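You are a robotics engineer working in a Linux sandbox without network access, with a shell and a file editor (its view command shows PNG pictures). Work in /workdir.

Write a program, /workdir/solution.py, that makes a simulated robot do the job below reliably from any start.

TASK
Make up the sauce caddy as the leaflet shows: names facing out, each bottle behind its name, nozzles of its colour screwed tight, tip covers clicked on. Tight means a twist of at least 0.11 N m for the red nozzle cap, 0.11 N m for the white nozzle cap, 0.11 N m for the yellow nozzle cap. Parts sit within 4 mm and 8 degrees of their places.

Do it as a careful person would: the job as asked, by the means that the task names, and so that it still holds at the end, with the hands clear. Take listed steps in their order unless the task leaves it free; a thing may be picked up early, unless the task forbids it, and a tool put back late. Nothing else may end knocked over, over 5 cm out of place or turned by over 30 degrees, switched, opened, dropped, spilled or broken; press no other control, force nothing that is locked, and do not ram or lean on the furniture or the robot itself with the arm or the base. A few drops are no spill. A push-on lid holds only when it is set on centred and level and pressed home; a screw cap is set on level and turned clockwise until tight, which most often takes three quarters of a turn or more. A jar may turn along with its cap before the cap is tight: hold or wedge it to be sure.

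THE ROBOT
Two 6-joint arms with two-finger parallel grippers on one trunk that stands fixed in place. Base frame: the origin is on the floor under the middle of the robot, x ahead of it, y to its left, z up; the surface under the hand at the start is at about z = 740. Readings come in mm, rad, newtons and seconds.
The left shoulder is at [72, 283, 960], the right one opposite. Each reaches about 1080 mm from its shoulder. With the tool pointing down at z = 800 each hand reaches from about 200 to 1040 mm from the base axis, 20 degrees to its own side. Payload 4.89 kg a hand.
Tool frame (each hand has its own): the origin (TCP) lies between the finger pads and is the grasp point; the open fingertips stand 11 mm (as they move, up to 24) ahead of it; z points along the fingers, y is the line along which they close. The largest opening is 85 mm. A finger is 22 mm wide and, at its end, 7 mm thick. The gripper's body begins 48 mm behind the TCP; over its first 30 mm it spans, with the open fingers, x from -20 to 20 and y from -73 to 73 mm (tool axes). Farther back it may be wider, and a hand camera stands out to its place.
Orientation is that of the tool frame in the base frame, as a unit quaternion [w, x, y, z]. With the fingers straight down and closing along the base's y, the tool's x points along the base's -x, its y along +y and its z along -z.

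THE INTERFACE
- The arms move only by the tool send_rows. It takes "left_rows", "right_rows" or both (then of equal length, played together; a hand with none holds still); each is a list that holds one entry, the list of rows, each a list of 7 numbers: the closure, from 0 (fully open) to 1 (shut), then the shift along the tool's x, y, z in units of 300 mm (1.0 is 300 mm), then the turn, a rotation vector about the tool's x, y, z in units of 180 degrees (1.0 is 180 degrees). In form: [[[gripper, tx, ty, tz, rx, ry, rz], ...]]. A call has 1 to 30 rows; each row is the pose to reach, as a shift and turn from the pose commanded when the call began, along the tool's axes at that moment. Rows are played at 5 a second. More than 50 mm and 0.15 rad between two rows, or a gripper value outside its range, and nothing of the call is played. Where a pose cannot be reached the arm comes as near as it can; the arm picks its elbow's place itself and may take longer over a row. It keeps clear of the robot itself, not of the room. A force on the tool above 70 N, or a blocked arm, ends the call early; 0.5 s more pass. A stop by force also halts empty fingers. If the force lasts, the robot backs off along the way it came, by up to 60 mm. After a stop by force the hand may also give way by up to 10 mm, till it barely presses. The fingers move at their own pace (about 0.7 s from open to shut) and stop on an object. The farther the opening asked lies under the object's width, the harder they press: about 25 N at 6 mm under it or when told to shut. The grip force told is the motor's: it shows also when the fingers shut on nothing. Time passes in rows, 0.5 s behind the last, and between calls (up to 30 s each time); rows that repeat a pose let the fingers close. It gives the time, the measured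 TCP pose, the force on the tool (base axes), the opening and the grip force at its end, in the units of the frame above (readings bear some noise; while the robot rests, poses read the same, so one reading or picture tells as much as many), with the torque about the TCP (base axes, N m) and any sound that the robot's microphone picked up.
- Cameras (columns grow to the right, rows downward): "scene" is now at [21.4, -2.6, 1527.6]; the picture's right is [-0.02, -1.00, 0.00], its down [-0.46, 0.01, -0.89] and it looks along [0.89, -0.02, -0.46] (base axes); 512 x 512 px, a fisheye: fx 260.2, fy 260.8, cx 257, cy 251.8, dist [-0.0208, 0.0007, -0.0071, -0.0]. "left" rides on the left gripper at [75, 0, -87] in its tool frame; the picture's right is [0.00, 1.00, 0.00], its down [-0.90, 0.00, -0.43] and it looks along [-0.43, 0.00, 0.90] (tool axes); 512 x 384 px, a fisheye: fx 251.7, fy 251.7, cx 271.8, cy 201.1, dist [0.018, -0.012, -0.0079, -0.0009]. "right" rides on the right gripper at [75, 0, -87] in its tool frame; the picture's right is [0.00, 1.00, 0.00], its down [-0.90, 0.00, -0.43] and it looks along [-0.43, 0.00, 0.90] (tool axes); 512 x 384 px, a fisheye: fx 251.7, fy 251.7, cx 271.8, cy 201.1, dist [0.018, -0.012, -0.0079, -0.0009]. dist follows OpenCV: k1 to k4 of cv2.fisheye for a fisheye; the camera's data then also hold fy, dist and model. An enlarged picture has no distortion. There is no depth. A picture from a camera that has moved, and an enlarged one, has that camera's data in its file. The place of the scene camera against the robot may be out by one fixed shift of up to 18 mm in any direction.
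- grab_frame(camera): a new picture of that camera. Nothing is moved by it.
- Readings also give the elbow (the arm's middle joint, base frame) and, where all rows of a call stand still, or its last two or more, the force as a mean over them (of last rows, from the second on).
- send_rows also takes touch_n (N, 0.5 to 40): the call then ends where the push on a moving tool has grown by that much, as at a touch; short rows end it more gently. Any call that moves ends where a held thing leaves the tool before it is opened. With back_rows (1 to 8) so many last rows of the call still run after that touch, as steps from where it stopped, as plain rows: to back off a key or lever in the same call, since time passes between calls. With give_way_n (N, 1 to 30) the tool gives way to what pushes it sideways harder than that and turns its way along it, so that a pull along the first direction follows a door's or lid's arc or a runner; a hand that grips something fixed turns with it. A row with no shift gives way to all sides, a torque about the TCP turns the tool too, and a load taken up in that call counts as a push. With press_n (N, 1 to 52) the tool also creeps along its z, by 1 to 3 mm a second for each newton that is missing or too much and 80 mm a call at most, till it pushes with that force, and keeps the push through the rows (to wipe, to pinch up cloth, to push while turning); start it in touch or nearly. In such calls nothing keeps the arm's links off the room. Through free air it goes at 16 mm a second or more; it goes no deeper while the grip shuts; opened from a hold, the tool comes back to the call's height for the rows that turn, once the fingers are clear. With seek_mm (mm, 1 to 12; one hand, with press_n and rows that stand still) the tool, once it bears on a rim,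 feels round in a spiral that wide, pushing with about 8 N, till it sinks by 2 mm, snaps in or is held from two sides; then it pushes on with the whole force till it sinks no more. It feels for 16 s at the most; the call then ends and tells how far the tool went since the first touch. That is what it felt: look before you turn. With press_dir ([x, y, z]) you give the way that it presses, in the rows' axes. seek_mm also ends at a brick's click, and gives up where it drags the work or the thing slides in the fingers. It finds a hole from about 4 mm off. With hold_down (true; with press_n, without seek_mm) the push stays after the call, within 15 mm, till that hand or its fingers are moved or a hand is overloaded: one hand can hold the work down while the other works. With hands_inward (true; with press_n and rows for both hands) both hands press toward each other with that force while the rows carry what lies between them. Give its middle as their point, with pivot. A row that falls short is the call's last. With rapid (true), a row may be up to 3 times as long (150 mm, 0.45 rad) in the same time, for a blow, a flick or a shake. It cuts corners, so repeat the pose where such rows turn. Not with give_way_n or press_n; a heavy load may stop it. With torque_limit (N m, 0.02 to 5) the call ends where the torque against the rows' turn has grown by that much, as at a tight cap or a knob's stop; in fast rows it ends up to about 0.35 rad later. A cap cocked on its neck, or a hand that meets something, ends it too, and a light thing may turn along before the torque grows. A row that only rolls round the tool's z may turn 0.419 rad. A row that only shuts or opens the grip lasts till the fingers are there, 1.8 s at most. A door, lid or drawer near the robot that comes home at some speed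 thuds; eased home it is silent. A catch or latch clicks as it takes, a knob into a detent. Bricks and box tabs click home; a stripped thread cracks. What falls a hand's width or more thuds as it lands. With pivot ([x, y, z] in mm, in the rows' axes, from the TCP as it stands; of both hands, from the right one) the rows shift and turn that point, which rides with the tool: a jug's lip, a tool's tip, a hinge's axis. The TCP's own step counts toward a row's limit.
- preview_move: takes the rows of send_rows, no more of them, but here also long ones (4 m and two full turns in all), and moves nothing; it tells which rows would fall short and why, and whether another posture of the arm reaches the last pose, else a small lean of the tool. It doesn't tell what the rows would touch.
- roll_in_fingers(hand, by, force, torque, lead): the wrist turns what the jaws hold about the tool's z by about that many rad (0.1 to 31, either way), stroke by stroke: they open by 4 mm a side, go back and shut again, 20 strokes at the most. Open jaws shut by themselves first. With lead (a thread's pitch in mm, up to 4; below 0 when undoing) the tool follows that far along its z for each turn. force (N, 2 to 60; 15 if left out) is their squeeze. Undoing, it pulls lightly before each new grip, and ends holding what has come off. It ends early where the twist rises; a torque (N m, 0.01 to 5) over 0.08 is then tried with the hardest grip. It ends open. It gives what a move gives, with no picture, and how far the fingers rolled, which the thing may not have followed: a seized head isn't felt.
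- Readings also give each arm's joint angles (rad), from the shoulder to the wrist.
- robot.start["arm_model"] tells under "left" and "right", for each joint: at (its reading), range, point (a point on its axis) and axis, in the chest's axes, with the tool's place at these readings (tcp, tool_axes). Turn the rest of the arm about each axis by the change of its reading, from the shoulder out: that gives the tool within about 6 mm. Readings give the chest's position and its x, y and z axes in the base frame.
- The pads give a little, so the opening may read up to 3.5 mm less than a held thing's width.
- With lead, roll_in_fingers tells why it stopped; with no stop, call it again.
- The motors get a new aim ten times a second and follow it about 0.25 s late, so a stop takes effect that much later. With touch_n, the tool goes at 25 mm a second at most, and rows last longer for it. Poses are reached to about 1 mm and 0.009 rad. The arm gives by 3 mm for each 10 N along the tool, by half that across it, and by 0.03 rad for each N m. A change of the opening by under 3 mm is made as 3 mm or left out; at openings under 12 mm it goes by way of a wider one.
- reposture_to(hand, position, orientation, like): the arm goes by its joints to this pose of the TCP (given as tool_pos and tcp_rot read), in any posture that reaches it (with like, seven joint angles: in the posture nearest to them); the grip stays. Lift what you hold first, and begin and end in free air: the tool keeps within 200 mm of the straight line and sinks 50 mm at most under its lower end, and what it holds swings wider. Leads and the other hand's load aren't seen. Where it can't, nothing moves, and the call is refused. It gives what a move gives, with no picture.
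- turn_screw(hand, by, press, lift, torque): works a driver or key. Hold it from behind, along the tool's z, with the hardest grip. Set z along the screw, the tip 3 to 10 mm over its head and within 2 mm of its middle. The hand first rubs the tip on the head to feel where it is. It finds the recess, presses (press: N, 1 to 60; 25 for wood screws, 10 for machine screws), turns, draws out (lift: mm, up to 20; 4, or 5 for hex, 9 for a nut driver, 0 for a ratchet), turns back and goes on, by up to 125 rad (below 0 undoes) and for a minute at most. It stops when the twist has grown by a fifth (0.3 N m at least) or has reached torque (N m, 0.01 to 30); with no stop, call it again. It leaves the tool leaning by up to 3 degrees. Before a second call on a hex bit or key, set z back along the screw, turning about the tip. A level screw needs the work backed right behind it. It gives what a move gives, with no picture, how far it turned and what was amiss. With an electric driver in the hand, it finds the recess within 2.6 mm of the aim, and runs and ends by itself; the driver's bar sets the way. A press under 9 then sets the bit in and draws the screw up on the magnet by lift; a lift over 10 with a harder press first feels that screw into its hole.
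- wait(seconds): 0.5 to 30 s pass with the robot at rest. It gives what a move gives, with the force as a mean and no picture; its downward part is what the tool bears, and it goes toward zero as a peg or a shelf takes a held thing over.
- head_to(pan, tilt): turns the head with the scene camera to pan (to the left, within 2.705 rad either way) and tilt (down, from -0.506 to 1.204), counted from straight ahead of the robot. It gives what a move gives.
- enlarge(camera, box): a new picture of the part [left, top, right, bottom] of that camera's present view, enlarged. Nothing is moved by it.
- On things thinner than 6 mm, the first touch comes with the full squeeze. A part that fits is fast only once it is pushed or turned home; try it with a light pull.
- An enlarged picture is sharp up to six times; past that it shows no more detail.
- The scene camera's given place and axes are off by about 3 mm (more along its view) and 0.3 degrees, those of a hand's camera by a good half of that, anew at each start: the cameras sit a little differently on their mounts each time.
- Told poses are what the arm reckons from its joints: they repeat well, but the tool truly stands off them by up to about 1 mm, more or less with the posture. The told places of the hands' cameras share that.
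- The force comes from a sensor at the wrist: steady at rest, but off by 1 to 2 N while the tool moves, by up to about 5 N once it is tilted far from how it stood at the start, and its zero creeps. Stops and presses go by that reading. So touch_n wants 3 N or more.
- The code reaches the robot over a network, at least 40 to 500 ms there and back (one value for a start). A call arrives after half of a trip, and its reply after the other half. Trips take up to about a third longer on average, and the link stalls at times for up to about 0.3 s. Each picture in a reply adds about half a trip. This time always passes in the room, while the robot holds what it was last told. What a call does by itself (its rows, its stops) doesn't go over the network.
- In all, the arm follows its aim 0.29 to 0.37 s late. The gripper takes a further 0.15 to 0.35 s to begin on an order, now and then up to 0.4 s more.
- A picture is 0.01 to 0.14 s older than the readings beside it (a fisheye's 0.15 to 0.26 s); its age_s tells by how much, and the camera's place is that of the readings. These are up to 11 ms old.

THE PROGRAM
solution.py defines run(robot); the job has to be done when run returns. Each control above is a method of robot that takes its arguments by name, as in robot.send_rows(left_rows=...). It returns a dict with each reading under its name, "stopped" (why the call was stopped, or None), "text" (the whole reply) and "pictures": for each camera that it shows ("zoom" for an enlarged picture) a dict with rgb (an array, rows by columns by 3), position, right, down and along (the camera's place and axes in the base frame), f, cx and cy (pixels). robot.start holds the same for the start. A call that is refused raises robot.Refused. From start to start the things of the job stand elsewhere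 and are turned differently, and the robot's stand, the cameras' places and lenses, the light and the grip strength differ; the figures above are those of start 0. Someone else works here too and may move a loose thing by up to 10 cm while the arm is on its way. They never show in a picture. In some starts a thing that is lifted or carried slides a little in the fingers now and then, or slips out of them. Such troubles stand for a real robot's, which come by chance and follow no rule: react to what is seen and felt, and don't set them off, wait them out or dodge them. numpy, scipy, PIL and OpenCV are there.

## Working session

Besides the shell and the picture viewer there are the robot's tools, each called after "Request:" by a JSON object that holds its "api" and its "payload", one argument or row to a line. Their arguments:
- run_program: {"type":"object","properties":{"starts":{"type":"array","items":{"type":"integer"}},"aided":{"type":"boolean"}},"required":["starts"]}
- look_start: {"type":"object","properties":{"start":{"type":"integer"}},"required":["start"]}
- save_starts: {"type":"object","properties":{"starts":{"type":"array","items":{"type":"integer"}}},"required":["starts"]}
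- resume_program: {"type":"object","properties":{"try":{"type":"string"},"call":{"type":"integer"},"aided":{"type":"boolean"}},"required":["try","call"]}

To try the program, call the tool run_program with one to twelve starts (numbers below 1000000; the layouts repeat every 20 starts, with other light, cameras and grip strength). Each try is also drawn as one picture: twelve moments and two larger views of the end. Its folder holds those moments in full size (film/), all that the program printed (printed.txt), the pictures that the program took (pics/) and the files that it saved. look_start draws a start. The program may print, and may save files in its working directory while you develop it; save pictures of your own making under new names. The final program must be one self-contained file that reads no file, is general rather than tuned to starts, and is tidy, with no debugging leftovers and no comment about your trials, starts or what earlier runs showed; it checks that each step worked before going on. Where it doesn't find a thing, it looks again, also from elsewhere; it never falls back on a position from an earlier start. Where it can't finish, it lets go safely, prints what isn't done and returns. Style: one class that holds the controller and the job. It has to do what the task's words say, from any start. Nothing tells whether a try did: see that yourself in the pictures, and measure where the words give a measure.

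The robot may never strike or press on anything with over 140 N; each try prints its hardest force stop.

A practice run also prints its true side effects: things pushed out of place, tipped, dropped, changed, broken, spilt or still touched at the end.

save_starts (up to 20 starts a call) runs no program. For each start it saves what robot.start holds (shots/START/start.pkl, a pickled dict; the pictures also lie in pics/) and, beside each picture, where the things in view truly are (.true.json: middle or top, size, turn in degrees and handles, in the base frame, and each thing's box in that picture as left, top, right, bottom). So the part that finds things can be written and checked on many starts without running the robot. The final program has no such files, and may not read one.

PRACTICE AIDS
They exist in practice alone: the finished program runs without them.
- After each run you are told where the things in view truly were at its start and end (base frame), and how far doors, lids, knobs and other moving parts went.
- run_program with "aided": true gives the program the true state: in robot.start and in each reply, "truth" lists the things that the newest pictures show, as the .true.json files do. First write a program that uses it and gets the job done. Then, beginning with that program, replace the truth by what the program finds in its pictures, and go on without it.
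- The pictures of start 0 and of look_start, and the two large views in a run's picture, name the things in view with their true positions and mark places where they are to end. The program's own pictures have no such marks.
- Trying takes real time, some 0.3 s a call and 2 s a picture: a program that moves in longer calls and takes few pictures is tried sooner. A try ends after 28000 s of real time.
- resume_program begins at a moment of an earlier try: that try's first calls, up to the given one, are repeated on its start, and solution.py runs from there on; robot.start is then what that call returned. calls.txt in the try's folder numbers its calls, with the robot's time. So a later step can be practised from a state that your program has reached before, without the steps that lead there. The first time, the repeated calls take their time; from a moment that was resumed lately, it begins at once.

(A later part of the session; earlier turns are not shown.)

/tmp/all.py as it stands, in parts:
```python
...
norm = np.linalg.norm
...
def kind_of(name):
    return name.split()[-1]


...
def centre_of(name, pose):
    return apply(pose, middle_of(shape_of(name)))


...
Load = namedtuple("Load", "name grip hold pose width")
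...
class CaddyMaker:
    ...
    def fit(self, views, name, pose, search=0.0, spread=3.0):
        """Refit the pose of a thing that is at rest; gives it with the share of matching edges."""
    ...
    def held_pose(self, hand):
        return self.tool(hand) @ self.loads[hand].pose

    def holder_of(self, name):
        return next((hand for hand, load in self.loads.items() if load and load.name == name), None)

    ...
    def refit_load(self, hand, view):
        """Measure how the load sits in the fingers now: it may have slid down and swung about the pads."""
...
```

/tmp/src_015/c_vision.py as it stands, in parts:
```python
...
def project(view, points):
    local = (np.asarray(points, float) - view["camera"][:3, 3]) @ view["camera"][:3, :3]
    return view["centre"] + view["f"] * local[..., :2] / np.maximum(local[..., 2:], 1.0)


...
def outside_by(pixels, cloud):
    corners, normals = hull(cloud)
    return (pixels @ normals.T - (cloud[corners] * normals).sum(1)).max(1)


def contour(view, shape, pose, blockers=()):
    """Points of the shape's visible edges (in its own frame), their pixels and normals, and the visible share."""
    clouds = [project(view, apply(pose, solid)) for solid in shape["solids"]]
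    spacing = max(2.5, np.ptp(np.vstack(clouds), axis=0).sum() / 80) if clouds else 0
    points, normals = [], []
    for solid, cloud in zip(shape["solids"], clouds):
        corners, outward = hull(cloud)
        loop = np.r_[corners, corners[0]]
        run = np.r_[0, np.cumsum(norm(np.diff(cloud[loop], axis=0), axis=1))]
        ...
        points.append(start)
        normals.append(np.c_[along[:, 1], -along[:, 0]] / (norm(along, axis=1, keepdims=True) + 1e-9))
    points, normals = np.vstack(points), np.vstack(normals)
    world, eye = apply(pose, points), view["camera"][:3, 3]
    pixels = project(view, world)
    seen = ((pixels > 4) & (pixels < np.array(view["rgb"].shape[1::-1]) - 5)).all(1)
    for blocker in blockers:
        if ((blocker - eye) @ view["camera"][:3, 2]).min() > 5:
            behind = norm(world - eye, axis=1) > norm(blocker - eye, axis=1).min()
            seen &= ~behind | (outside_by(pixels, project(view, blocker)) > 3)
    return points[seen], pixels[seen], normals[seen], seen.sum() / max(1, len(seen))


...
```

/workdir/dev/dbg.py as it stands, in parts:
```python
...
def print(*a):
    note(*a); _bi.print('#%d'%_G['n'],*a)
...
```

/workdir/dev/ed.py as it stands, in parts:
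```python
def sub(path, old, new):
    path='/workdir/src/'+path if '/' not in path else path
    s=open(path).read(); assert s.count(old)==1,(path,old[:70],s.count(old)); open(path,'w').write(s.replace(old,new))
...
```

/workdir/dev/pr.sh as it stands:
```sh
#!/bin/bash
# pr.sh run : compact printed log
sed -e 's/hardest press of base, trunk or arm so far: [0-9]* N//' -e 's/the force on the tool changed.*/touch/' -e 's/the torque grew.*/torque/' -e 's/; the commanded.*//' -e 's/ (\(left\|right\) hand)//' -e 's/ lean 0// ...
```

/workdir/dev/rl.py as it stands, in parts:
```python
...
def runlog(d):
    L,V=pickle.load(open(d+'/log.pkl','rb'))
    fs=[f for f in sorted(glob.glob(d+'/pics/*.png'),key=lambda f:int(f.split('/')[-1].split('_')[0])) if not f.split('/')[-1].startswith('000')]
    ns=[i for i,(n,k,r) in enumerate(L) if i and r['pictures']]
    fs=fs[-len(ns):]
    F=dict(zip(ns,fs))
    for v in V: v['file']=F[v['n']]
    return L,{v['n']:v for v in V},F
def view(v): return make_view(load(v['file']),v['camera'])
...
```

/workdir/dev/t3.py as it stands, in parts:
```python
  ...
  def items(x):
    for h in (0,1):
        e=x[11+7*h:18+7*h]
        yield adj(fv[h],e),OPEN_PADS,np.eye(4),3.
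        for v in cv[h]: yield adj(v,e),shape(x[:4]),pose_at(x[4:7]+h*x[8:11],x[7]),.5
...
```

```bash
cd /workdir; cat src/g_steps.py; cat dev/dbg.py dev/drop.py dev/ed.py dev/rl.py
```

```text
    # -------------------------------------------------------------- the leaflet's steps

    def refit_caddy(self, view):
        pose, match = self.fit([view], "caddy", self.poses["caddy"], search=5, spread=1.5)
        note_pose(self, "refit", "caddy", pose, match)  #D
        if match < 0.5:
            raise Trouble("the caddy is not where it was", "caddy")
        self.remember("caddy", pose)

    def mount(self, hand, seat):
        name = self.loads[hand].name
        self.mounted.add(name)
        self.dropped.discard(name)
        self.poses[name] = seat
        self.release(hand)

    def square_strip(self, hand):
        """Level the strip by setting it down on the caddy's top, and measure there how the two lie."""
        ridge = pose_at((0, -33, CADDY_HEIGHT))
        self.travel(hand, self.tool_for(hand, shifted(self.poses["caddy"] @ ridge, 20 * UP)))
        self.refit_caddy(self.look(hand, apply(self.poses["caddy"] @ ridge, (0, 0, 30)), 190))
        self.settle(hand, self.tool_for(hand, shifted(self.poses["caddy"] @ ridge, 10 * UP)), 10.0)
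        if not self.touch(hand, -16 * UP, 8, pace=3.0):
            raise Trouble("the strip did not meet the caddy's top", "caddy")
        held = self.held_pose(hand)
        level = pose_at((*held[:2, 3], TABLE + CADDY_HEIGHT), yaw_of(held))
        self.loads[hand] = self.loads[hand]._replace(pose=pinched("strip", inv(self.tool(hand)) @ level))
        self.rise(hand, 4)
        view = self.look(hand, apply(level, (0, 0, 30)), 190)
        self.refit_load(hand, view)
        self.refit_caddy(view)

    def slide_in_strip(self):
        """Lay the strip's lower edge against the caddy's front, over the clips, and slide it down along it."""
        hand = self.fetch("strip", self.grasps("strip", self.seat_of("strip"), lift=60)).hand
        for aside in (0, 1.3, -1.3, 2.6, -2.6):
            self.square_strip(hand)
            slot = self.seat_of("strip")
            for offset in ((aside, -3, 43), (aside, -3, 35)):
                self.settle(hand, self.tool_for(hand, slot @ pose_at(offset)), 8.0)
            self.straight(hand, self.tool_for(hand, slot @ pose_at((aside, 1.8, 35))), 2.0)
            note_close(self, hand)  #D
            self.touch(hand, -40 * UP, 7)
            self.refit_caddy(self.look(hand, apply(slot, (0, 0, 50)), 190))
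            ends = apply(inv(self.seat_of("strip")) @ self.held_pose(hand), [(-104, 0, 0), (104, 0, 0)])
            note("strip down", ends.ravel())  #D
            if np.abs(ends[:, 1:]).max() < 3:
                return self.mount(hand, self.seat_of("strip"))
            self.rise(hand, 59 - ends[:, 2].mean())
        raise Trouble("the strip does not go in behind the clips", "caddy")

    def stand_bottle(self, colour):
        name = f"{colour} bottle"
        place = self.fetch(name, self.grasps(name, self.seat_of(name)))
        hand = place.hand
        self.travel(hand, shifted(place.tool, 64 * UP))
        view = self.look(hand, apply(self.seat_of(name), (0, 0, 75)), 105)
        self.refit_load(hand, view)
        self.refit_caddy(view)
        goal = self.seat_of(name)
        self.settle(hand, self.tool_for(hand, shifted(goal, 45 * UP)), 10.0)
        self.touch(hand, -51 * UP, 5)
        note("bottle down", (inv(goal) @ self.held_pose(hand))[:3, 3])  #D
        if self.held_pose(hand)[2, 3] > goal[2, 3] + 12:
            self.rise(hand, goal[2, 3] + 64 - self.held_pose(hand)[2, 3])
            raise Trouble(f"the {name} caught on the rim of its hole", name)
        self.mount(hand, goal)

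    def plan_twisting(self, hand, bottle):
        """How the other hand holds the bottle, and the range of yaw that this leaves the hand on the cap."""
        other, foot = other_hand(hand), self.poses[bottle][:3, 3]
        place = foot + (CAP_SEAT + 2.5 + tip_ahead(GRIPS["cap"].width)) * UP
        away = place[:2] - shoulder_of(hand)[:2]
        yaws = heading_of(away) + np.arange(180, -181, -10)
        tools = np.array([tool_at(place, yaw) for yaw in yaws])
        costs = self.costs(hand, tools, 54, 45 * UP, but=[bottle])
        balls = self.balls(hand, tools, 54)[1]
        holds = np.array([tool_at(foot + height * UP, yaw, tilt) @ pose_at((0, 0, -8))
                          for height in (76, 86, 96) for tilt in (50, 58, 66, 74) for yaw in range(0, 360, 6)])
        strains = self.costs(other, holds, 60, -HOLD_WAY * holds[:, :3, 2], but=[bottle])
        best = np.inf, None, None
        for k in np.argsort(strains)[:min(150, np.isfinite(strains).sum())]:
            free = np.isfinite(costs) & (gap_between(balls, self.balls(other, holds[k:k + 1], 60)[1][0]) > 4)
            run = max((list(run) for ok, run in itertools.groupby(range(len(yaws)), free.__getitem__) if ok), key=len, default=[])
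            if len(run) > 6 and strains[k] + costs[run].min() + 30 / len(run) < best[0]:
                best = strains[k] + costs[run].min() + 30 / len(run), holds[k], tools[run]
        return best

    def hold_bottle(self, hand, name, tool):
        view = self.look(hand, apply(self.poses[name], (0, 0, 85)), 60)
        pose, match = self.fit([view], name, self.poses[name], search=4, spread=1.0)
        note_pose(self, "hold", name, pose, match)  #D
        aside = (pose - self.poses[name])[:3, 3] @ tool[:3, 1]
        self.settle(hand, tool @ pose_at((0, aside, -25)), 10.0)
        if self.touch(hand, 25 * tool[:3, 2], 6):
            raise Trouble(f"the fingers met something beside the {name}", "caddy")
        self.set_opening(hand, 0)
        if abs(self.width(hand) - GRIPS["bottle"].width) > 3.5:
            raise Trouble(f"the fingers missed the {name}", "caddy")

    def roll(self, hand, angle, pace, **options):
        """Turn the tool clockwise about its own axis; tells why it stopped, if it did."""
        rows = int(abs(angle) / pace) + 1
        shares = np.minimum(np.arange(1, rows + 3) / rows, 1)
        return self.send(hand, np.outer(shares, (0, 0, 0, 0, 0, np.radians(angle))), **options)

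    def regrip(self, hand, first, angle=0.0):
        """Let go of the cap and take it anew, that far clockwise from the yaw first; gives the twist read while open."""
        load, self.loads[hand] = self.loads[hand], None
        gripping = self.tool(hand)
        by = angle - ((first - yaw_of(gripping) + 30) % 360 - 30)
        self.set_opening(hand, 54)
        self.roll(hand, by, 22)
        self.settle(hand, gripping @ pose_at(yaw=by))
        idle = self.state[hand + "_ft_torque"][2]
        self.set_opening(hand, 0)
        self.loads[hand] = load._replace(width=self.width(hand))
        return idle

    def square_up(self, hand, bottle, upright):
        """Let the cap settle on the neck and take it anew, square and centred on the bottle's axis."""
        load, self.loads[hand] = self.loads[hand], None
        cap = pose_at((*bottle[:2, 3], (self.tool(hand) @ load.pose)[2, 3]))
        self.set_opening(hand, 54)
        self.settle(hand, tool_at(apply(cap, (0, 0, 2.5 + tip_ahead(load.grip.width))), yaw_of(upright)), 10.0)
        self.set_opening(hand, 0)
        self.hold(hand, load.name, load.grip, load.hold, cap)

    def tighten(self, hand, idle):
        """Turn on in small steps; tells whether the cap stands a twist well over the one asked for."""
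        twists = []
        while len(twists) < 12 and not (twists and twists[-1] > TIGHT_NM):
            self.roll(hand, 4, 5)
            twists.append(self.state[hand + "_ft_torque"][2] - idle)
        note("twists", np.array(twists))  #D
        return twists[-1] > TIGHT_NM or np.median(twists[-5:]) > SNUG_NM

    def screw_down(self, hand, bottle, stroke):
        """Turn the cap till it is tight. If it binds before it is down, it sits cocked and is taken off again."""
        first, turned = yaw_of(self.tool(hand)), 0.0
        for _ in range(1500 // stroke + 1):
            stopped = self.roll(hand, stroke, 9, press_n=6, torque_limit=SNUG_NM)
            turned += (first - yaw_of(self.tool(hand)) + 30) % 360 - 30
            height = self.held_pose(hand)[2, 3] - bottle[2, 3]
            note("stroke", turned, height)  #D
            idle = self.regrip(hand, first)
            if stopped:
                if not self.tighten(hand, idle):
                    turned += (first - yaw_of(self.tool(hand)) + 30) % 360 - 30
                    self.regrip(hand, first)
                elif height < CAP_SEAT + 3.5 or turned > 0.9 * THREAD:
                    return True
                else:
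                    break
        for _ in range(int(min(turned, THREAD) / stroke) + 2):
            self.regrip(hand, first, stroke)
            self.roll(hand, -stroke, 15)
        return False

    def screw_on_cap(self, colour):
        name, bottle = f"{colour} cap", f"{colour} bottle"
        plans = {hand: self.plan_twisting(hand, bottle) for hand in HANDS}
        note("plans", {h: (p[0], p[1] is not None and (stance_of(HANDS[h == HANDS[0]], p[1]), len(p[2]))) for h, p in plans.items()})  #D
        place = self.fetch(name, [Grasp(cost, hand, (0, 0), sweep[0]) for hand, (cost, _, sweep) in plans.items() if cost < np.inf])
        hand, other = place.hand, other_hand(place.hand)
        _, hold, sweep = plans[hand]
        self.travel(hand, shifted(place.tool, 42 * UP))
        self.set_opening(other, 60)
        self.travel(other, hold @ pose_at((0, 0, -HOLD_WAY)), alone=False)
        try:
            self.hold_bottle(other, bottle, hold)
            view = self.look(hand, apply(self.poses[bottle], (0, 0, 145)), 60)
            self.refit_load(hand, view)
            pose, match = self.fit([view], bottle, self.poses[bottle], search=4, spread=1.5)
            note_pose(self, "neck", bottle, pose, match)  #D
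            self.settle(hand, self.tool_for(hand, pose @ pose_at((0, 0, BOTTLE_HEIGHT + 3))), 10.0)
            self.touch(hand, -20 * UP, 4, pace=3.0)
            note("cap on", (inv(pose) @ self.held_pose(hand))[:3, 3])  #D
            self.square_up(hand, pose, sweep[0])
            if not self.screw_down(hand, pose, min(240, 10 * (len(sweep) - 1))):
                self.rise(hand, 35)
                raise Trouble(f"the {name} does not screw down", name)
            note_tight(self, hand, other, colour)  #D
            self.mount(hand, self.seat_of(name))
        finally:
            self.set_opening(other, 60)
            self.straight(other, self.tool(other) @ inv(pose_at((0, 0, HOLD_WAY + (inv(hold) @ self.tool(other))[2, 3]))))

    def click_on_cover(self, colour):
        """Find the nozzle from two heights, feel for it with the cover's mouth, and press the cover home."""
        name, cap = f"{colour} cover", f"{colour} cap"
        place = self.fetch(name, self.grasps(name, self.seat_of(name), lift=64))
        hand, views = place.hand, []
        for height in (64, 26):
            self.travel(hand, shifted(place.tool, height * UP))
            views.append(self.look(hand, apply(self.poses[cap], (0, 0, 18 + height / 2 + 8)), 30 + 0.7 * height))
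        self.refit_load(hand, views[-1])
        pose, match = self.fit(views, cap, self.poses[cap], search=4, spread=1.0)
        note_pose(self, "nozzle", cap, pose, match)  #D
        if match < 0.5:
            raise Trouble(f"the {cap} is not where it was", "caddy")
        ahead = np.cross(self.tool(hand)[:3, 1], UP)
        for aside in (0, 2, -2, 4, -4, 6, -6):
            self.settle(hand, self.tool_for(hand, shifted(pose, (CAP_HEIGHT + 4) * UP + aside * ahead)), 10.0)
            touched = self.touch(hand, (COVER_SEAT - CAP_HEIGHT - 7) * UP, 4, pace=2.0)
            height = (self.held_pose(hand) - pose)[2, 3]
            note("cover on", (inv(pose) @ self.held_pose(hand))[:3, 3])  #D
            if touched and height < COVER_SEAT + 6 and not self.heard("snap"):
                self.send(hand, np.zeros((6, 6)), press_n=12, press_dir=(-self.tool(hand)[2, :3]).tolist())
                note("cover pressed", (inv(pose) @ self.held_pose(hand))[:3, 3])  #D
            if self.heard("snap"):
                return self.mount(hand, pose @ pose_at((0, 0, COVER_SEAT)))
            self.rise(hand, CAP_HEIGHT + 4 - (self.held_pose(hand) - pose)[2, 3])
            if height < COVER_SEAT + 6:
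                break
        self.rise(hand, 12)
        raise Trouble(f"the {name} did not click on", name)

    # -------------------------------------------------------------- the whole job

    def persist(self, step, *arguments):
        """Do a step, and after a trouble find what was lost and do it again."""
        lost, troubles = [], []
        while True:
            try:
                while lost:
                    self.locate(lost[0])
                    lost.pop(0)
                return step(*arguments)
            except Trouble as trouble:
                print(f"Trouble: {trouble}.")
                troubles.append(str(trouble))
                if len(troubles) > 12 or troubles.count(str(trouble)) > 5:
                    raise
                lost = list(dict.fromkeys([*trouble.lost, *lost]))

    def clear_hands(self):
        """Lay down what is still held, and take the arms away."""
        for action in (self.lay_aside, self.park):
            for hand in HANDS:
                try:
                    if self.loads[hand] or action == self.park:
                        action(hand)
                except (Trouble, self.robot.Refused) as trouble:
                    print(f"Trouble: {trouble}.")

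    def work(self):
        try:
            self.persist(self.survey)
            self.persist(self.slide_in_strip)
            for step in (self.stand_bottle, self.screw_on_cap, self.click_on_cover):
                for colour in self.holes:
                    self.persist(step, colour)
        except (Trouble, self.robot.Refused) as trouble:
            print(f"Giving up: {trouble}.")
        self.clear_hands()
        missing = [name for name in ["strip"] + PARTS if name not in self.mounted]
        print(f"Not done: {', '.join(missing)}." if missing else "The caddy is made up.")


def run(robot):
    CaddyMaker(robot).work()

# ---- debug wrapper
import pickle as _pk, traceback as _tb
np.set_printoptions(precision=2,suppress=True,linewidth=200)
_G={'n':0,'T':{},'log':[],'views':[]}
def _f(a):
    if isinstance(a,(float,np.floating)): return '%.2f'%a
    return str(a).replace('np.float64','')
import builtins as _bi
_NOTES=[]
def note(*a): _NOTES.append(' '.join(['#%d'%_G['n'],*map(_f,a)]))
def print(*a):
    note(*a); _bi.print('#%d'%_G['n'],*a)
def _short(n): return {'sauce caddy':'caddy','name strip':'strip','drying rest':'rest'}.get(n) or n.replace(' sauce','').replace(' nozzle','').replace(' tip','')
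def _tpose(t):
    c=np.array(t['centre'],float); k=_short(t['name']).split()[-1]
    if k=='cover' and t['tilt']>45: return pose_at(c,t['yaw'],90)@pose_at((0,0,-9.5))
    return pose_at(c-[0,0,t['size'][2]/2],t['yaw'])@pose_at((0,{'caddy':5,'leaflet':-96.5}.get(k,0),0))
def note_pose(s,tag,name,pose,*a):
    if pose is None: return note(tag,name,'NONE')
    m=middle_of(shape_of(name)); e=''
    if name in _G['T']:
        P=_tpose(_G['T'][name]); e='err %s'%(apply(pose,m)-apply(P,m)).round(1)
        if ' ' not in name or lean_of(P)>45: e+=' dyaw %.1f'%wrap(yaw_of(pose)-yaw_of(P))
        t=_G['T'][name]
        if t['tilt']>3: e='TRUE %s yaw %s tilt %s err %s'%(t['centre'],t['yaw'],t['tilt'],(apply(pose,m)-t['centre']).round(1))
        if abs(t['tilt']-lean_of(pose))>20: e+=' WRONGLEAN'
    note(tag,name,apply(pose,m).round(1),'yaw %.1f lean %.0f'%(yaw_of(pose),lean_of(pose)),*a,e)
def note_reply(s,h,opt):
    r=s.state; extra=[l.split('; the commanded')[0].replace('the force on the tool changed by as much as was asked','touch')[:160] for l in r['text'].split('\n') if not l.startswith(('left_','right_','chest','head','time_s','hardest press')) and 'joints allow' not in l]
    if opt or extra or r['stopped']: note('  ',h,{k:v for k,v in opt.items() if k!='press_dir'},r[h+'_tool_pos'],'F',r[h+'_contact_force'],'T',r[h+'_ft_torque'],'w',r[h+'_grip_width'],*extra)
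def note_view(s,h,C): _G['views'].append(dict(n=_G['n'],hand=h,camera=C,tool=s.tool(h),width=s.width(h),poses=dict(s.poses),loads={k:((v.name,v.hold,v.pose) if v else None) for k,v in s.loads.items()},truth=dict(_G['T']),tools={k:(s.tool(k),s.width(k)) for k in HANDS}))
def note_close(s,h):
    if globals().get('CLOSE'):
        p=s.robot.grab_frame(camera='scene')['pictures']['scene']; l=apply(inv(camera_of(p)),centre_of(s.loads[h].name,s.held_pose(h))); th=np.arctan2(norm(l[:2]),l[2]); u,v=np.array([p['cx'],p['cy']])+p['f']*th*l[:2]/norm(l[:2])
        s.robot.enlarge(camera='scene',box=[float(u-42),float(v-42),float(u+42),float(v+42)]); s.robot.grab_frame(camera=h)
def note_tight(s,h,o,c):
    T=_G['T']
    if c+' cap' in T: note('  truth cap',T[c+' cap']['centre'],T[c+' cap']['yaw'],'bottle',T[c+' bottle']['yaw'],'holder F',s.state[o+'_contact_force'],s.state[o+'_ft_torque'])
class _Log:
    def __init__(s,r):
        s._r=r; s.start=r.start; s.Refused=r.Refused; s._add('start',{},r.start)
    def _add(s,n,k,r):
        o=dict(r); o['pictures']={c:{k:v for k,v in p.items() if k!='rgb'} for c,p in r.get('pictures',{}).items()}
        _G['log'].append((n,k,o))
        for t in r.get('truth') or []: _G['T'][_short(t['name'])]=t
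    def __getattr__(s,n):
        f=getattr(s._r,n)
        def g(**k):
            _G['n']+=1
            r=f(**k); s._add(n,k,r); return r
        return g
_run=run
def run(robot):
    try: _run(_Log(robot))
    except Exception: note(_tb.format_exc()[-1500:]); print(_tb.format_exc().splitlines()[-1])
    finally: _pk.dump((_G['log'],_G['views']),open('log.pkl','wb')); open('notes.txt','w').write('\n'.join(_NOTES)+'\n')
# practice only: let parts go on the way
_follow=CaddyMaker.follow
def _dropping(s,hand,way,pace=40):
    load=s.loads[hand]; way=np.array(way)
    if not hasattr(s,'rng'): s.rng=np.random.default_rng(int(abs(s.robot.start['left_tool_pos'][0])*10)+SEED); s.todo=[d for d in DROPS if d!='strip' or s.rng.uniform()<PSTRIP]
    if load and load.name in s.todo and norm((way[-1]-way[0])[:3])>60 and lean_of(s.held_pose(hand))<20:
        s.todo.remove(load.name); k=max(2,int(len(way)*s.rng.uniform(0.15,0.6 if 'bottle' in load.name else 1.0)))
        calls=list(paced(way[:k+1],22))
        for i,tools in enumerate(calls):
            back=inv(s.tool(hand)); steps=[step_of(back@t) for t in tools]
            if i==len(calls)-1 and 'bottle' not in load.name:
                steps=steps[:max(2,len(steps)-2)]
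                rows=[[1.0 if j<len(steps)-4 else float(1-(load.width+10)/85),*(x[:3]/300).tolist(),*(x[3:]/np.pi).tolist()] for j,x in enumerate(steps)]
                s.state=s.robot.send_rows(**{hand+'_rows':[rows]})
            else: s.send(hand,steps)
        if 'bottle' in load.name:
            s.straight(hand,s.tool(hand)@pose_at(pitch=s.rng.choice([-35,35]))); s.touch(hand,-70*UP,3)
            s.loads[hand]=None; s.set_opening(hand,80); s.rise(hand,60); s.loads[hand]=load; s.closures[hand]=1.
        note('DROPPED',load.name,s.tool(hand)[:3,3])
        s.send(hand,np.zeros((2,6)))
    _follow(s,hand,way,pace)
CaddyMaker.follow=_dropping
def sub(path, old, new):
    path='/workdir/src/'+path if '/' not in path else path
    s=open(path).read(); assert s.count(old)==1,(path,old[:70],s.count(old)); open(path,'w').write(s.replace(old,new))
def between(path, a, b, new):
    path='/workdir/src/'+path if '/' not in path else path
    s=open(path).read(); assert s.count(a)==1,(a,s.count(a)); i=s.index(a); j=s.index(b,i) if b else len(s); open(path,'w').write(s[:i]+new+s[j:])
from vt import *
def runlog(d):
    L,V=pickle.load(open(d+'/log.pkl','rb'))
    fs=[f for f in sorted(glob.glob(d+'/pics/*.png'),key=lambda f:int(f.split('/')[-1].split('_')[0])) if not f.split('/')[-1].startswith('000')]
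    ns=[i for i,(n,k,r) in enumerate(L) if i and r['pictures']]
    fs=fs[-len(ns):]
    F=dict(zip(ns,fs))
    for v in V: v['file']=F[v['n']]
    return L,{v['n']:v for v in V},F
def view(v): return make_view(load(v['file']),v['camera'])
def solids_of(v,but):
    f=[apply(p,s) for n,p in v['poses'].items() if n not in but for s in shape_of(n)['solids']]
    for h,l in v['loads'].items():
        T,w=v['tools'][h]; f+=[apply(T,s) for s in finger_solids(w)]
        if l and l[0] not in but: f+=[apply(T@l[2],s) for s in shape_of(l[0])['solids']]
    return f
```

```bash
cd /workdir; cat /tmp/t.py; ls runs; cat dev/t_insp.py; cat dev/mock.py; cat dev/pv.py
```

```text
import sys,re; sys.path.insert(0,'/workdir/dev')
from rl import *
def clips_seen(view,pose):
    if apply(inv(pose), view["camera"][:3, 3])[1] > -70: return None
    wall = silhouette(view, [apply(pose, lattice((-112, 112), (-40,), (3, 46)))])
    clips = silhouette(view, [apply(pose, solid) for solid in CADDY["solids"][2:]])
    warmth = view["tones"][..., 1:].sum(2)
    w=np.median(warmth[wall & ~clips]); c=warmth[wall&clips]
    return round(float(w),2),round(float(np.median(c)),2),round(float(np.mean(c<0.6*w)),2),len(c)
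for d in sorted(glob.glob('/workdir/runs/01[78]*')):
    L,V,F=runlog(d); txt=open(d+'/notes.txt').read()
    n=int(re.search(r'#(\d+) inspect caddy',txt).group(1)); v=V[n]; w=view(v); t=v['truth']['caddy']
    P=pose_at(np.array(t['centre'])-(0,0,24),t['yaw'])@pose_at((0,5,0))
    print(d[-11:],'front',clips_seen(w,P),'back',clips_seen(w,P@pose_at(yaw=180)),apply(inv(P),w['camera'][:3,3]).round())
002_start3
003_start3
004_start3
005_start0
005_start1
005_start2
005_start3
005_start4
005_start5
005_start6
005_start7
005_start8
005_start9
006_start10
006_start11
006_start12
006_start13
006_start14
006_start15
006_start16
006_start17
006_start18
006_start19
007_start3
008_start3
009_start3
010_start3
011_start3
012_start3
013_start0
013_start1
013_start6
013_start8
014_start3
015_start0
015_start1
015_start2
015_start6
016_start3
016_start4
016_start5
016_start7
016_start8
016_start9
017_start10
017_start11
017_start3
017_start4
017_start5
017_start7
017_start8
017_start9
018_start0
018_start1
018_start12
018_start13
018_start14
018_start15
018_start16
018_start17
018_start18
018_start19
018_start6
018_start7
# replay inspect() on logged views: t_insp.py run:name:n[,n] ...
import sys,time; sys.path.insert(0,'/workdir/dev')
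from rl import *
def note(*a): print('   ',*a)
def note_pose(s,tag,name,pose,*a):
    t=s.T.get(name)
    if pose is None: return print('    NONE',*a)
    print('   ',centre_of(name,pose).round(1),'yaw %.0f lean %.0f'%(yaw_of(pose),lean_of(pose)),*[np.round(x,2) for x in a],'TRUE',t and (t['centre'],t['yaw'],t['tilt']),end='')
import vt; vt.note=note; vt.note_pose=note_pose
class R: start={}
class P(CaddyMaker):
    def __init__(s,vs):
        super().__init__(R()); s.vs=vs; s.v=v=vs[-1]; s.poses=dict(v['poses']); s.T=v['truth']
    def tool(s,h): return s.v['tools'][h][0]
    def width(s,h): return s.v['tools'][h][1]
    def view_from_above(s,*a):
        if s.vs: s.v=s.vs.pop(0); s.w=view(s.v); return s.w
ims=[]
for a in sys.argv[1:]:
    r,name,ns=a.split(':'); name=name.replace('_',' '); L,V,F=runlog('/workdir/runs/'+r); vs=[V[int(n)] for n in ns.split(',')]; v=vs[0]; p=P(vs); p.dropped.add(name); p.strip_ran=-Y; t=time.time(); print(a,end='')
    g=v['poses'].get(name); g=g if g is not None else pose_at(apply(v['tool'],(20,0,110))*(1,1,0)+(0,0,TABLE))
    ok=p.inspect(name,g); print(' ->',ok,'%.1fs'%(time.time()-t))
    ims.append(cv2.resize(draw(p.w,[(shape_of(name),p.poses[name])] if ok else []),(400,400)))
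ims+=[ims[0]*0]*(-len(ims)%4); cv2.imwrite('/workdir/v/m.png',np.vstack([np.hstack(ims[k:k+4]) for k in range(0,len(ims),4)])[...,::-1])
import sys,glob,time,pickle; sys.path.insert(0,'/workdir/dev')
import numpy as np
np.set_printoptions(precision=0,suppress=True,linewidth=200)
src=''.join(open(f).read() for f in sorted(glob.glob('/workdir/src/[a-g]_*.py')))
exec(compile(src,'/tmp/all.py','exec')); open('/tmp/all.py','w').write(src)
import sv
V='-v' in sys.argv
LOG=[]
def note(*a):
    if V and a[0] in('fetch','relay','plans','hand over','shunt'): print('   ',*a)
    if a[0]=='shunt': LOG.append('draw '+a[1])
    if a[0]=='relay' and '-f' not in sys.argv: LOG.append('relay '+a[1])
    if a[0]=='fetch' and 7<a[2]<np.inf: LOG.append('cost %s %.0f'%(a[1],a[2]))
def _no(*a): pass
note_pose=note_reply=note_view=note_close=note_tight=_no
class R:
    start={}
    class Refused(Exception): pass
    def wait(s,**k): return {'stopped':None}
class M(CaddyMaker):
    def __init__(s,T):
        super().__init__(R()); s.t={h:PARKED[h].copy() for h in HANDS}; s.w={h:85. for h in HANDS}; s.T=T; s.calls=0; s.rows=0; s.state={'stopped':None,'left_ft_torque':[0,0,0],'left_contact_force':[0,0,0],'right_contact_force':[0,0,0],'right_ft_torque':[0,0,0]}; s.turn=0
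    def tool(s,h): return s.t[h].copy()
    def width(s,h): return s.w[h]
    def send(s,h,steps,**o):
        s.calls+=1; s.rows+=len(steps)+3; assert 1<=len(steps)<=30,len(steps)
        P=[np.eye(4)]+[nudge(x) for x in steps]
        for a,b in zip(P,P[1:]):
            d=step_of(inv(a)@b); assert norm(d[:3])<=50 and (norm(d[3:])<=.15 or norm(d[:5])<1e-6 and abs(d[5])<.419),d
        st,_=posture(h,np.array([s.t[h]@p for p in P[1:]]))
        if np.isinf(st).any(): LOG.append('OUT:'+sys._getframe(2).f_code.co_name)
        s.t[h]=s.t[h]@P[-1]
        if 'torque_limit' in o:
            s.turn+=sum(step_of(inv(a)@b)[5] for a,b in zip(P,P[1:]))
            if s.turn>12.5: s.turn=0; return 'torque'
    def tighten(s,h,i): return True
    def follow(s,h,way,pace=40):
        if pace<10: return super().follow(h,way,pace)
        T=np.concatenate(list(paced(way,8))); o=other_hand(h); ob=s.balls(o,s.tool(o)[None],s.width(o),s.loads[o])[1][0]
        st,g,z=s.room(h,T,s.width(h),s.loads[h],others=ob)
        if g.min()<min(8,g[0],g[-1])-2 or z.min()<10: LOG.append('TIGHT %.0f z%.0f %s'%(g.min(),z.min(),s.loads[h] and s.loads[h].name))
        if V and s.loads[h]: print('   carry',s.loads[h].name,z[::4])
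        super().follow(h,way)
    def touch(s,h,by,force,pace=4.):
        if s.loads[h]: by=by*(1-(6 if norm(by)<17 else 5)/norm(by))
        s.state['heard']='snap'
        s.straight(h,shifted(s.tool(h),by),max(pace,norm(by)/25)); return bool(s.loads[h])
    def set_opening(s,h,o):
        s.calls+=1
        if o==0:
            f=sys._getframe(1); o={'hold_bottle':50,'hand_over_strip':4}.get(f.f_code.co_name,41.5)
            if f.f_code.co_name=='pick': o=f.f_locals['grip'].width
        s.w[h]=o
    def look(s,*a): return None
    def fit(s,v,n,p,**k): return p,1.
    def refit_load(s,*a): pass
    def locate(s,n,*a):
        if s.holder_of(n): s.lay_aside(s.holder_of(n))
        P=s.poses[n]
        if kind_of(n)=='cap' and lean_of(P)<50: s.poses[n]=pose_at((*centre_of(n,P)[:2],TABLE))
        kind=kind_of(n); d,r,sl={"caddy": (190, 190, 0), "strip": (170, 170, 30), "bottle": (170, 130, 5)}.get(kind, (110, 75, 0))
        t=dict(s.t); s.view_from_above(centre_of(n,s.poses[n]),d,r,sl,[n])
        if all(np.allclose(t[h],s.t[h]) for h in HANDS): LOG.append('NOVIEW '+n)
    def survey(s):
        for n,p in s.T.items(): s.remember(n,p)
        for n,p in FALL.items(): s.dropped.add(n); s.poses[n]=p
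        s.holes=dict(red=-72,white=0,yellow=72)
        for n in sorted(['strip','caddy']+PARTS,key=lambda n:-s.poses[n][1,3]): s.locate(n)
def layout(i):
    d,T=sv.truth(i); T={sv.short(n):sv.tpose(t) for n,t in T.items()}
    if 'leaflet' not in T:
        v=join_views([make_view(p,camera_of(p)) for p in sv.tiles(d)]); P,_=detect(v,'leaflet'); S,_=detect(v,'strip'); T['leaflet']=shifted(P,(T['strip']-S)[:3,3])
    return T
import os
if not os.path.exists('/workdir/dev/layouts.pkl'): pickle.dump([layout(i) for i in range(20)],open('/workdir/dev/layouts.pkl','wb'))
LAY=pickle.load(open('/workdir/dev/layouts.pkl','rb'))
def randlay(i):
    g=np.random.default_rng(i); T={k:v.copy() for k,v in LAY[i%20].items()}
    T['rest']=shifted(T['strip'],-8*UP)
    def ok(n,P):
        b=load_balls(shape_of(n),P)[None]; c=P[:3,3]
        return 430<c[0]<(850 if n=='caddy' else 985) and abs(c[1])<(160 if n=='caddy' else 560) and all(gap_to(b,shape_of(o),p)[0]>30 for o,p in T.items() if o!=n)
    for n in ['caddy']+PARTS:
        for _ in range(30):
            d=g.uniform(-70,70,2); P=pose_at(T[n][:3,3]+(*d,0),g.uniform(0,360) if n!='caddy' or i%2 else g.uniform(-20,20))@pose_at(-T[n][:3,3])@T[n]
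            if ok(n,P): T[n]=P; break
    del T['rest']; return T
FALL={}
def fall(i,T):
    g=np.random.default_rng(i+1000); FALL.clear(); T=dict(T); T['rest']=shifted(T['strip'],-8*UP)
    for n in ['strip',COLOURS[i%3]+' bottle',COLOURS[i%3]+' cap',COLOURS[(i+1)%3]+' cap']:
        for _ in range(200):
            u=g.uniform(0,1); c=u*T[n][:2,3]+(1-u)*T['caddy'][:2,3]+g.normal(0,50,2); st=fallen(n,[g.uniform(0,360)],(90,-90,75)); S=st[g.integers(len(st))]
            P=shifted(S,np.r_[c-centre_of(n,S)[:2],TABLE]); b=load_balls(shape_of(n),P)[None]
            if all(gap_to(b,shape_of(o),p)[0]>3 for o,p in T.items() if o!=n): FALL[n]=T[n]=P; break
def go(tag,T):
    if '-f' in sys.argv: fall(tag,T)
    LOG.clear(); m=M(T); t0=time.time()
    m.work(); r='ok' if len(m.mounted)==10 else 'FAIL caddy %s %.0f'%(T['caddy'][:2,3],yaw_of(T['caddy']))
    print(tag,r,m.calls,'calls %ds cpu %ds'%(m.rows/5,time.time()-t0),*sorted(set(LOG)),sep=' | ',flush=True)
if __name__=='__main__':
    for i in [int(a) for a in sys.argv[1:] if a[0]!='-']: go(i,LAY[i] if i<20 else randlay(i))
# pv.py cols size run:n ... : montage of logged views with believed poses (after that view) drawn
import sys; sys.path.insert(0,'/workdir/dev')
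from rl import *
c,z=int(sys.argv[1]),int(sys.argv[2]); ims=[]
for a in sys.argv[3:]:
    r,n=a.split(':'); L,V,F=runlog('/workdir/runs/'+r); k=max(k for k in F if k<=int(n))
    im=cv2.resize(np.array(load(F[k])['rgb']),(z,z)); cv2.putText(im,'%s:%d'%(r[4:],k),(3,14),0,.5,(0,255,0)); ims.append(im)
ims+=[ims[0]*0]*(-len(ims)%c); cv2.imwrite('/workdir/v/m.png',np.vstack([np.hstack(ims[k:k+c]) for k in range(0,len(ims),c)])[...,::-1])
```

```bash
cd /workdir; p(){ bash dev/pr.sh $1 | awk -v a=$2 -v b=$3 '{n=substr($1,2)+0} n>=a && n<=b' | cut -c1-190; }; p runs/018_start1 0 200 | head -120
```

```text
sed: can't read runs/runs/018_start1/printed.txt: No such file or directory
```

```bash
cd /workdir; cat dev/pr.sh; p(){ bash dev/pr.sh $1 | awk -v a=$2 -v b=$3 '{n=substr($1,2)+0} n>=a && n<=b' | cut -c1-190; }; p 018_start1 30 140 | head -80
```

```text
#!/bin/bash
# pr.sh run : compact printed log
sed -e 's/hardest press of base, trunk or arm so far: [0-9]* N//' -e 's/the force on the tool changed.*/touch/' -e 's/the torque grew.*/torque/' -e 's/; the commanded.*//' -e 's/ (\(left\|right\) hand)//' -e 's/ lean 0//' -e 's/yaw -0.0 //' $( [ -f runs/$1/notes.txt ] && echo runs/$1/notes.txt || echo runs/$1/printed.txt ) | grep -v "^#[0-9]*    [a-z]* {} .*w [0-9.]* *$" | cut -c1-200
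#31 inspect white cap [ 633.5 -374.   763.7] yaw 0.0 1.00 [1.] err [-0.5  0.   0.7]
#33 inspect yellow cover [ 723.4 -430.4  747.1] yaw -113.4 lean 90 1.00 [1.   1.   0.82 0.82] TRUE [723.0, -430.0, 747.0] yaw -113.0 tilt 90 err [ 0.4 -0.4  0.1]
#35 inspect red cover [ 752.8 -536.   747.1] yaw -20.7 lean 90 1.00 [1.   1.   0.78 0.77] TRUE [752.0, -536.0, 747.0] yaw -21.0 tilt 90 err [ 0.8 -0.   0.1]
#35 fetch strip 2.63 ('right', (0, 0), array([ 801.9 , -338.82,  813.52,  -91.03,    0.  ]))
#38 pick strip [ 800.5 -347.1  774.5] yaw -90.9 0.86 err [ 0.5 -0.1 -0.5] dyaw 0.1
#43    right {'touch_n': 6} [800.3, -338.8, 813.3] F [1.0, -0.1, -0.4] T [0.02, 0.14, 0.02] w 27.50
#48 refit caddy [ 721.2 -146.2  764.5] yaw 91.6 0.98 err [ 0.4 -0.2  0.5] dyaw -0.4
#52    right {'touch_n': 8} [750.5, -153.6, 860.0] F [0.3, 0.5, 1.7] T [0.15, 0.1, 0.03] w 4.10 stopped in row 7: touch
#54 in hand strip moved [ 0.42 -0.14  0.  ] 0.52 [0.99 0.99 0.99 0.79 0.88]
#54 refit caddy [ 721.3 -146.1  764.5] yaw 91.5 0.96 err [ 0.5 -0.1  0.5] dyaw -0.5
#62    right {'touch_n': 7} [757.4, -153.8, 843.4] F [0.2, 0.2, -0.1] T [-0.03, 0.03, 0.01] w 0.00 stopped in row 5: the held thing left the tool
#62 Trouble: the strip slipped.
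#67 on seat strip [ 759.  -145.1  777.5] yaw 91.5 0.00 err [-0.  -1.1  1.5] dyaw -0.5
#69 inspect strip NONE
#71 inspect strip [ 746.3 -148.8  812.8] yaw -88.8 lean 135 0.77 [0.68 0.65 0.61 0.6 ] err [-12.7  -4.8  36.8] dyaw 179.2 WRONGLEAN
#71 hand over left (7, 180) [741.41 -59.81 816.25 -86.84  10.11] [ 600.  120. 1030.  -15.  102.] (0, 180)
#76 pick strip [ 741.2 -140.   812.8] yaw 89.3 lean 46 0.65 err [-17.8   4.   36.8] dyaw -2.7 WRONGLEAN
#81    left {'touch_n': 6} [737.7, -51.4, 817.9] F [-0.7, -0.4, 0.3] T [0.06, -0.08, 0.03] w 70.40
#84 Trouble: the fingers missed the strip.
#88 inspect strip NONE
#90 inspect strip NONE
#94 search strip [359.8   0.6 764.8] yaw -90.0 lean 150 0.67 err [-385.2  144.6  -11.2] dyaw 177.0 WRONGLEAN
#97 inspect strip NONE
#100 inspect strip [388.  154.9 770.5] yaw 90.4 lean 5 0.31 [0.46 0.45 0.44 0.44] err [-357.   298.9   -5.5] dyaw -2.6
#103 search strip [ 618.2 -159.4  764.8] yaw 70.0 lean 30 0.09 err [-126.8  -15.4  -11.2] dyaw -23.0 WRONGLEAN
#105 search strip [357.7 -84.1 742. ] yaw 90.0 lean 90 0.36 err [-387.3   59.9  -34. ] dyaw -3.0 WRONGLEAN
#107 inspect strip NONE
#111 inspect strip [ 262.3 -338.4  762.3] yaw -1.4 lean 68 0.41 [0.81 0.8  0.78 0.76] err [-482.7 -194.4  -13.7] dyaw -94.4 WRONGLEAN
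#111 hand over left (6, 0) [ 177.36 -337.72  770.94 -180.43    0.38] [ 600.    0. 1090.  -60.   90.] (0, 0)
#113    left {} [300.0, -240.5, 931.2] F [0.2, -0.8, 0.2] T [0.07, 0.05, 0.03] w 85.20 left hand out of reach, approached as far as the arm can: row 5 (row 5: the arm would meet the other ar
#113 Trouble: the left arm fell short.
#113 hand over left (6, 0) [ 177.36 -337.72  770.94 -180.43    0.38] [ 600.    0. 1090.  -60.   90.] (0, 0)
#115    left {} [300.1, -240.5, 931.2] F [0.0, -0.8, 0.1] T [0.08, 0.02, 0.04] w 85.20 left hand out of reach, approached as far as the arm can: row 1 (row 1: the arm would meet the other ar
#115 Trouble: the left arm fell short.
#115 hand over left (6, 0) [ 177.36 -337.72  770.94 -180.43    0.38] [ 600.    0. 1090.  -60.   90.] (0, 0)
#117    left {} [300.1, -240.5, 931.2] F [0.0, -0.8, 0.3] T [0.07, 0.02, 0.04] w 85.20 left hand out of reach, approached as far as the arm can: row 1 (row 1: the arm would meet the other ar
#117 Trouble: the left arm fell short.
#117 hand over left (6, 0) [ 177.36 -337.72  770.94 -180.43    0.38] [ 600.    0. 1090.  -60.   90.] (0, 0)
#119    left {} [300.1, -240.5, 931.2] F [0.0, -0.8, 0.2] T [0.08, 0.02, 0.04] w 85.20 left hand out of reach, approached as far as the arm can: row 1 (row 1: the arm would meet the other ar
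#119 Trouble: the left arm fell short.
#119 hand over left (6, 0) [ 177.36 -337.72  770.94 -180.43    0.38] [ 600.    0. 1090.  -60.   90.] (0, 0)
#121    left {} [300.1, -240.5, 931.2] F [0.0, -0.9, 0.4] T [0.09, 0.03, 0.04] w 85.20 left hand out of reach, approached as far as the arm can: row 1 (row 1: the arm would meet the other ar
#121 Trouble: the left arm fell short.
#121 hand over left (6, 0) [ 177.36 -337.72  770.94 -180.43    0.38] [ 600.    0. 1090.  -60.   90.] (0, 0)
#123    left {} [300.1, -240.5, 931.2] F [-0.1, -0.9, 0.3] T [0.09, 0.0, 0.05] w 85.20 left hand out of reach, approached as far as the arm can: row 1 (row 1: the arm would meet the other ar
#123 Trouble: the left arm fell short.
#123 Giving up: the left arm fell short.
#125 Not done: strip, red bottle, white bottle, yellow bottle, red cap, white cap, yellow cap, red cover, white cover, yellow cover.
```

```bash
cd /workdir; python dev/pv.py 3 400 018_start1:67 018_start1:69 018_start1:71 018_start1:76 018_start1:88 018_start1:111; sed -n 1,60p dev/vt.py
```

```text
import sys,glob,pickle; sys.path.insert(0,'/workdir/dev')
import numpy as np
from tools import load,save
np.set_printoptions(precision=2,suppress=True,linewidth=170)
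for _f in sorted(glob.glob('/workdir/src/[a-f]_*.py')): exec(compile(open(_f).read(),_f,'exec'))
NOM=pose_at((75,0,-87),0,-25.5)@pose_at(yaw=90)
def draw(view,items,gain=1.2):
    im=np.clip(view['rgb']*gain,0,255).astype(np.uint8).copy()
    for it in items:
        for u,v in contour(view,*it)[1]: im[int(round(v)),int(round(u))]=(0,255,255)
    return im
```

View /workdir/v/m.png

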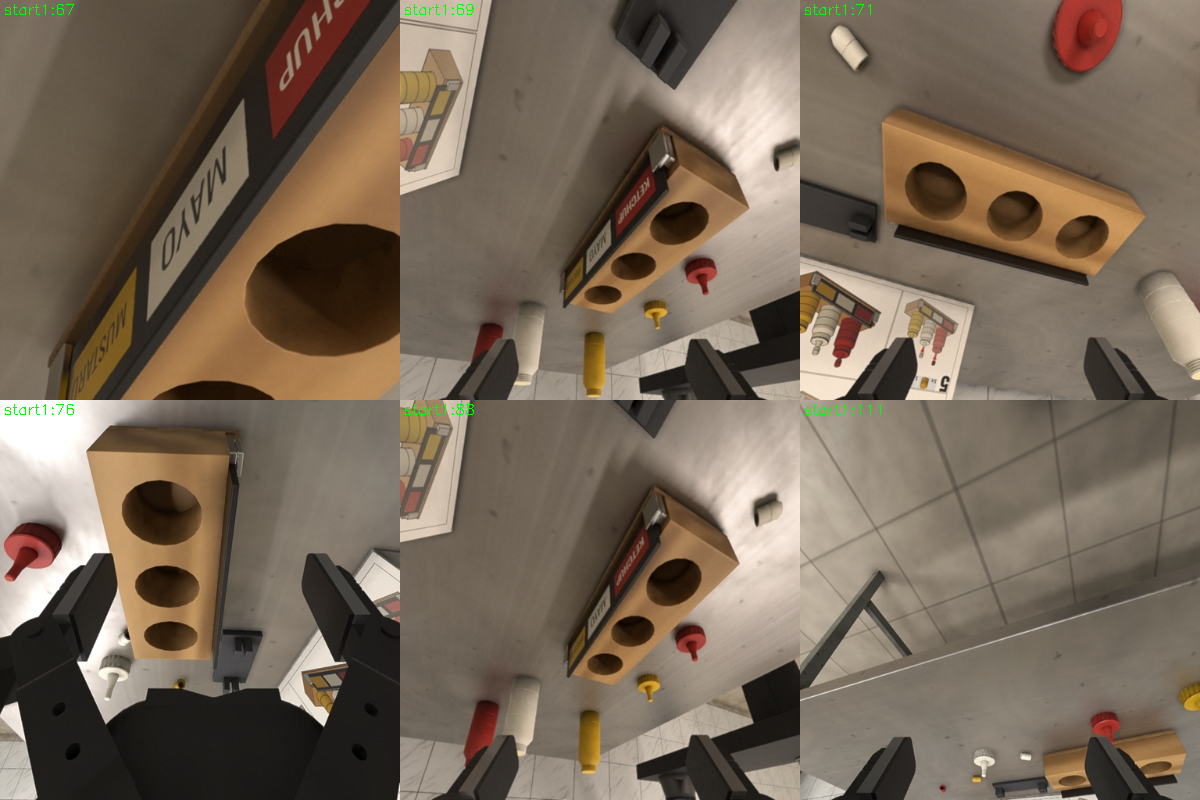

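```bash
cd /workdir; cp -r src /tmp/src_before_abcd; cat > /tmp/e.py <<'E'
import sys; sys.path.insert(0,'/workdir/dev')
from ed import *
sub('c_vision.py','''            behind = norm(world - eye, axis=1) > norm(blocker - eye, axis=1).min()
            seen &= ~behind | (outside_by(pixels, project(view, blocker)) > 3)
''','''            covered = outside_by(pixels, project(view, blocker)) < 3
            seen &= ~(covered & behind(world, blocker, eye)) if covered.any() else True
''')
sub('c_vision.py','''def contour(view''','''def behind(points, solid, eye):
    """Which of the points lie behind all the faces that the solid turns to the eye."""
    planes = ConvexHull(solid).equations
    facing = planes[planes[:, :3] @ eye + planes[:, 3] > 0]
    return (points @ facing[:, :3].T + facing[:, 3]).max(1, initial=0) < 1


def contour(view''')
E
python /tmp/e.py
cat > dev/t_fit.py <<'E'
# replay the fits of logged runs with the old and the new blocker test
import sys,re,time; sys.path.insert(0,'/workdir/dev')
from rl import *
import vt
new=vt.behind
def old(points,solid,eye): return norm(points-eye,axis=1)>norm(solid-eye,axis=1).min()
vt.note=lambda *a:None
class R: start={}
class P(CaddyMaker):
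    def __init__(s,v):
        super().__init__(R()); s.v=v; s.poses=dict(v['poses']); s.loads={h:l and Load(l[0],None,l[1],l[2],0) for h,l in v['loads'].items()}
    def tool(s,h): return s.v['tools'][h][0]
    def width(s,h): return s.v['tools'][h][1]
def tc(t,n):
    k=kind_of(n)
    return np.array(t['centre'],float)
res={}
for d in sys.argv[1:]:
    L,V,F=runlog(d); txt=open(d+'/notes.txt').read()
    for n,tag,name in re.findall(r'#(\d+) (pick|refit|hold|neck|nozzle|in hand) (strip|caddy|\w+ \w+)',txt):
        n=int(n)
        if n not in V: continue
        v=V[n]; t=v['truth'].get(name)
        if not t: continue
        vs=[view(v)]
        if tag=='nozzle': vs=[view(V[max(k for k in V if k<n)])]+vs
        row=[]
        for f in (old,new):
            vt.behind=f; p=P(v); t0=time.time()
            if tag=='in hand':
                h=p.holder_of(name); out=[]; vt.note=lambda *a:out.append(a[-1].max())
                try: p.refit_load(h,vs[0])
                except Trouble: pass
                pose,m=p.held_pose(h),out[0]
            else:
                s,sp={'pick':(6,1.5),'refit':(5,1.5),'hold':(4,1),'neck':(4,1.5),'nozzle':(4,1)}[tag]
                pose,m=p.fit(vs,name,p.poses[name],search=s,spread=sp)
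            e=centre_of(name,pose)-t['centre']; row+=[norm(e[:2]),e[2],m,time.time()-t0]
        res.setdefault((tag,kind_of(name)),[]).append(row)
        if abs(row[0]-row[4])>0.8 or abs(row[1]-row[5])>1 or row[6]<row[2]-.12: print(d,n,tag,name,np.array(row))
for k,r in res.items():
    r=np.array(r); print(k,len(r),'old xy %.2f max %.1f z %.2f m %.2f min %.2f t %.2f'%(r[:,0].mean(),r[:,0].max(),abs(r[:,1]).mean(),r[:,2].mean(),r[:,2].min(),r[:,3].mean()),'| new xy %.2f max %.1f z %.2f m %.2f min %.2f t %.2f'%(r[:,4].mean(),r[:,4].max(),abs(r[:,5]).mean(),r[:,6].mean(),r[:,6].min(),r[:,7].mean()))
E
time python dev/t_fit.py runs/018_start{0,6,7,13,14,15,17,18,19}
```

```text
runs/018_start0 412 nozzle white cap [0.71 0.18 0.8  0.13 0.69 0.21 0.68 0.17]
('pick', 'strip') 9 old xy 0.78 max 1.3 z 0.48 m 0.90 min 0.79 t 0.05 | new xy 0.78 max 1.3 z 0.48 m 0.90 min 0.79 t 0.03
('refit', 'caddy') 57 old xy 0.77 max 1.7 z 0.58 m 0.97 min 0.92 t 0.06 | new xy 0.77 max 1.7 z 0.58 m 0.96 min 0.91 t 0.06
('in hand', 'strip') 10 old xy 0.89 max 1.8 z 0.37 m 0.99 min 0.93 t 0.03 | new xy 0.89 max 1.8 z 0.37 m 0.99 min 0.94 t 0.05
('pick', 'bottle') 30 old xy 0.65 max 1.2 z 0.06 m 0.97 min 0.83 t 0.05 | new xy 0.65 max 1.2 z 0.06 m 0.97 min 0.83 t 0.03
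('in hand', 'bottle') 27 old xy 0.60 max 1.2 z 0.76 m 0.97 min 0.83 t 0.05 | new xy 0.54 max 1.2 z 0.72 m 0.96 min 0.85 t 0.06
('pick', 'cap') 37 old xy 0.62 max 1.2 z 0.60 m 0.97 min 0.82 t 0.05 | new xy 0.62 max 1.2 z 0.60 m 0.97 min 0.82 t 0.03
('hold', 'bottle') 27 old xy 1.35 max 3.2 z 0.40 m 0.93 min 0.76 t 0.05 | new xy 1.36 max 3.2 z 0.41 m 0.93 min 0.76 t 0.05
('in hand', 'cap') 27 old xy 0.62 max 1.0 z 0.35 m 0.96 min 0.86 t 0.06 | new xy 0.62 max 1.0 z 0.35 m 0.93 min 0.82 t 0.08
('neck', 'bottle') 27 old xy 0.67 max 1.5 z 0.21 m 0.97 min 0.86 t 0.05 | new xy 0.68 max 1.5 z 0.24 m 0.97 min 0.85 t 0.05
('pick', 'cover') 28 old xy 3.63 max 83.9 z 0.44 m 0.95 min 0.00 t 0.04 | new xy 3.63 max 83.9 z 0.44 m 0.95 min 0.00 t 0.03
('in hand', 'cover') 27 old xy 0.74 max 1.4 z 0.41 m 0.94 min 0.80 t 0.04 | new xy 0.74 max 1.4 z 0.41 m 0.94 min 0.80 t 0.05
('nozzle', 'cap') 27 old xy 0.76 max 1.9 z 0.36 m 0.91 min 0.80 t 0.13 | new xy 0.74 max 2.0 z 0.36 m 0.89 min 0.68 t 0.15
real	0m43.819s
user	0m43.567s
sys	0m0.309s
```

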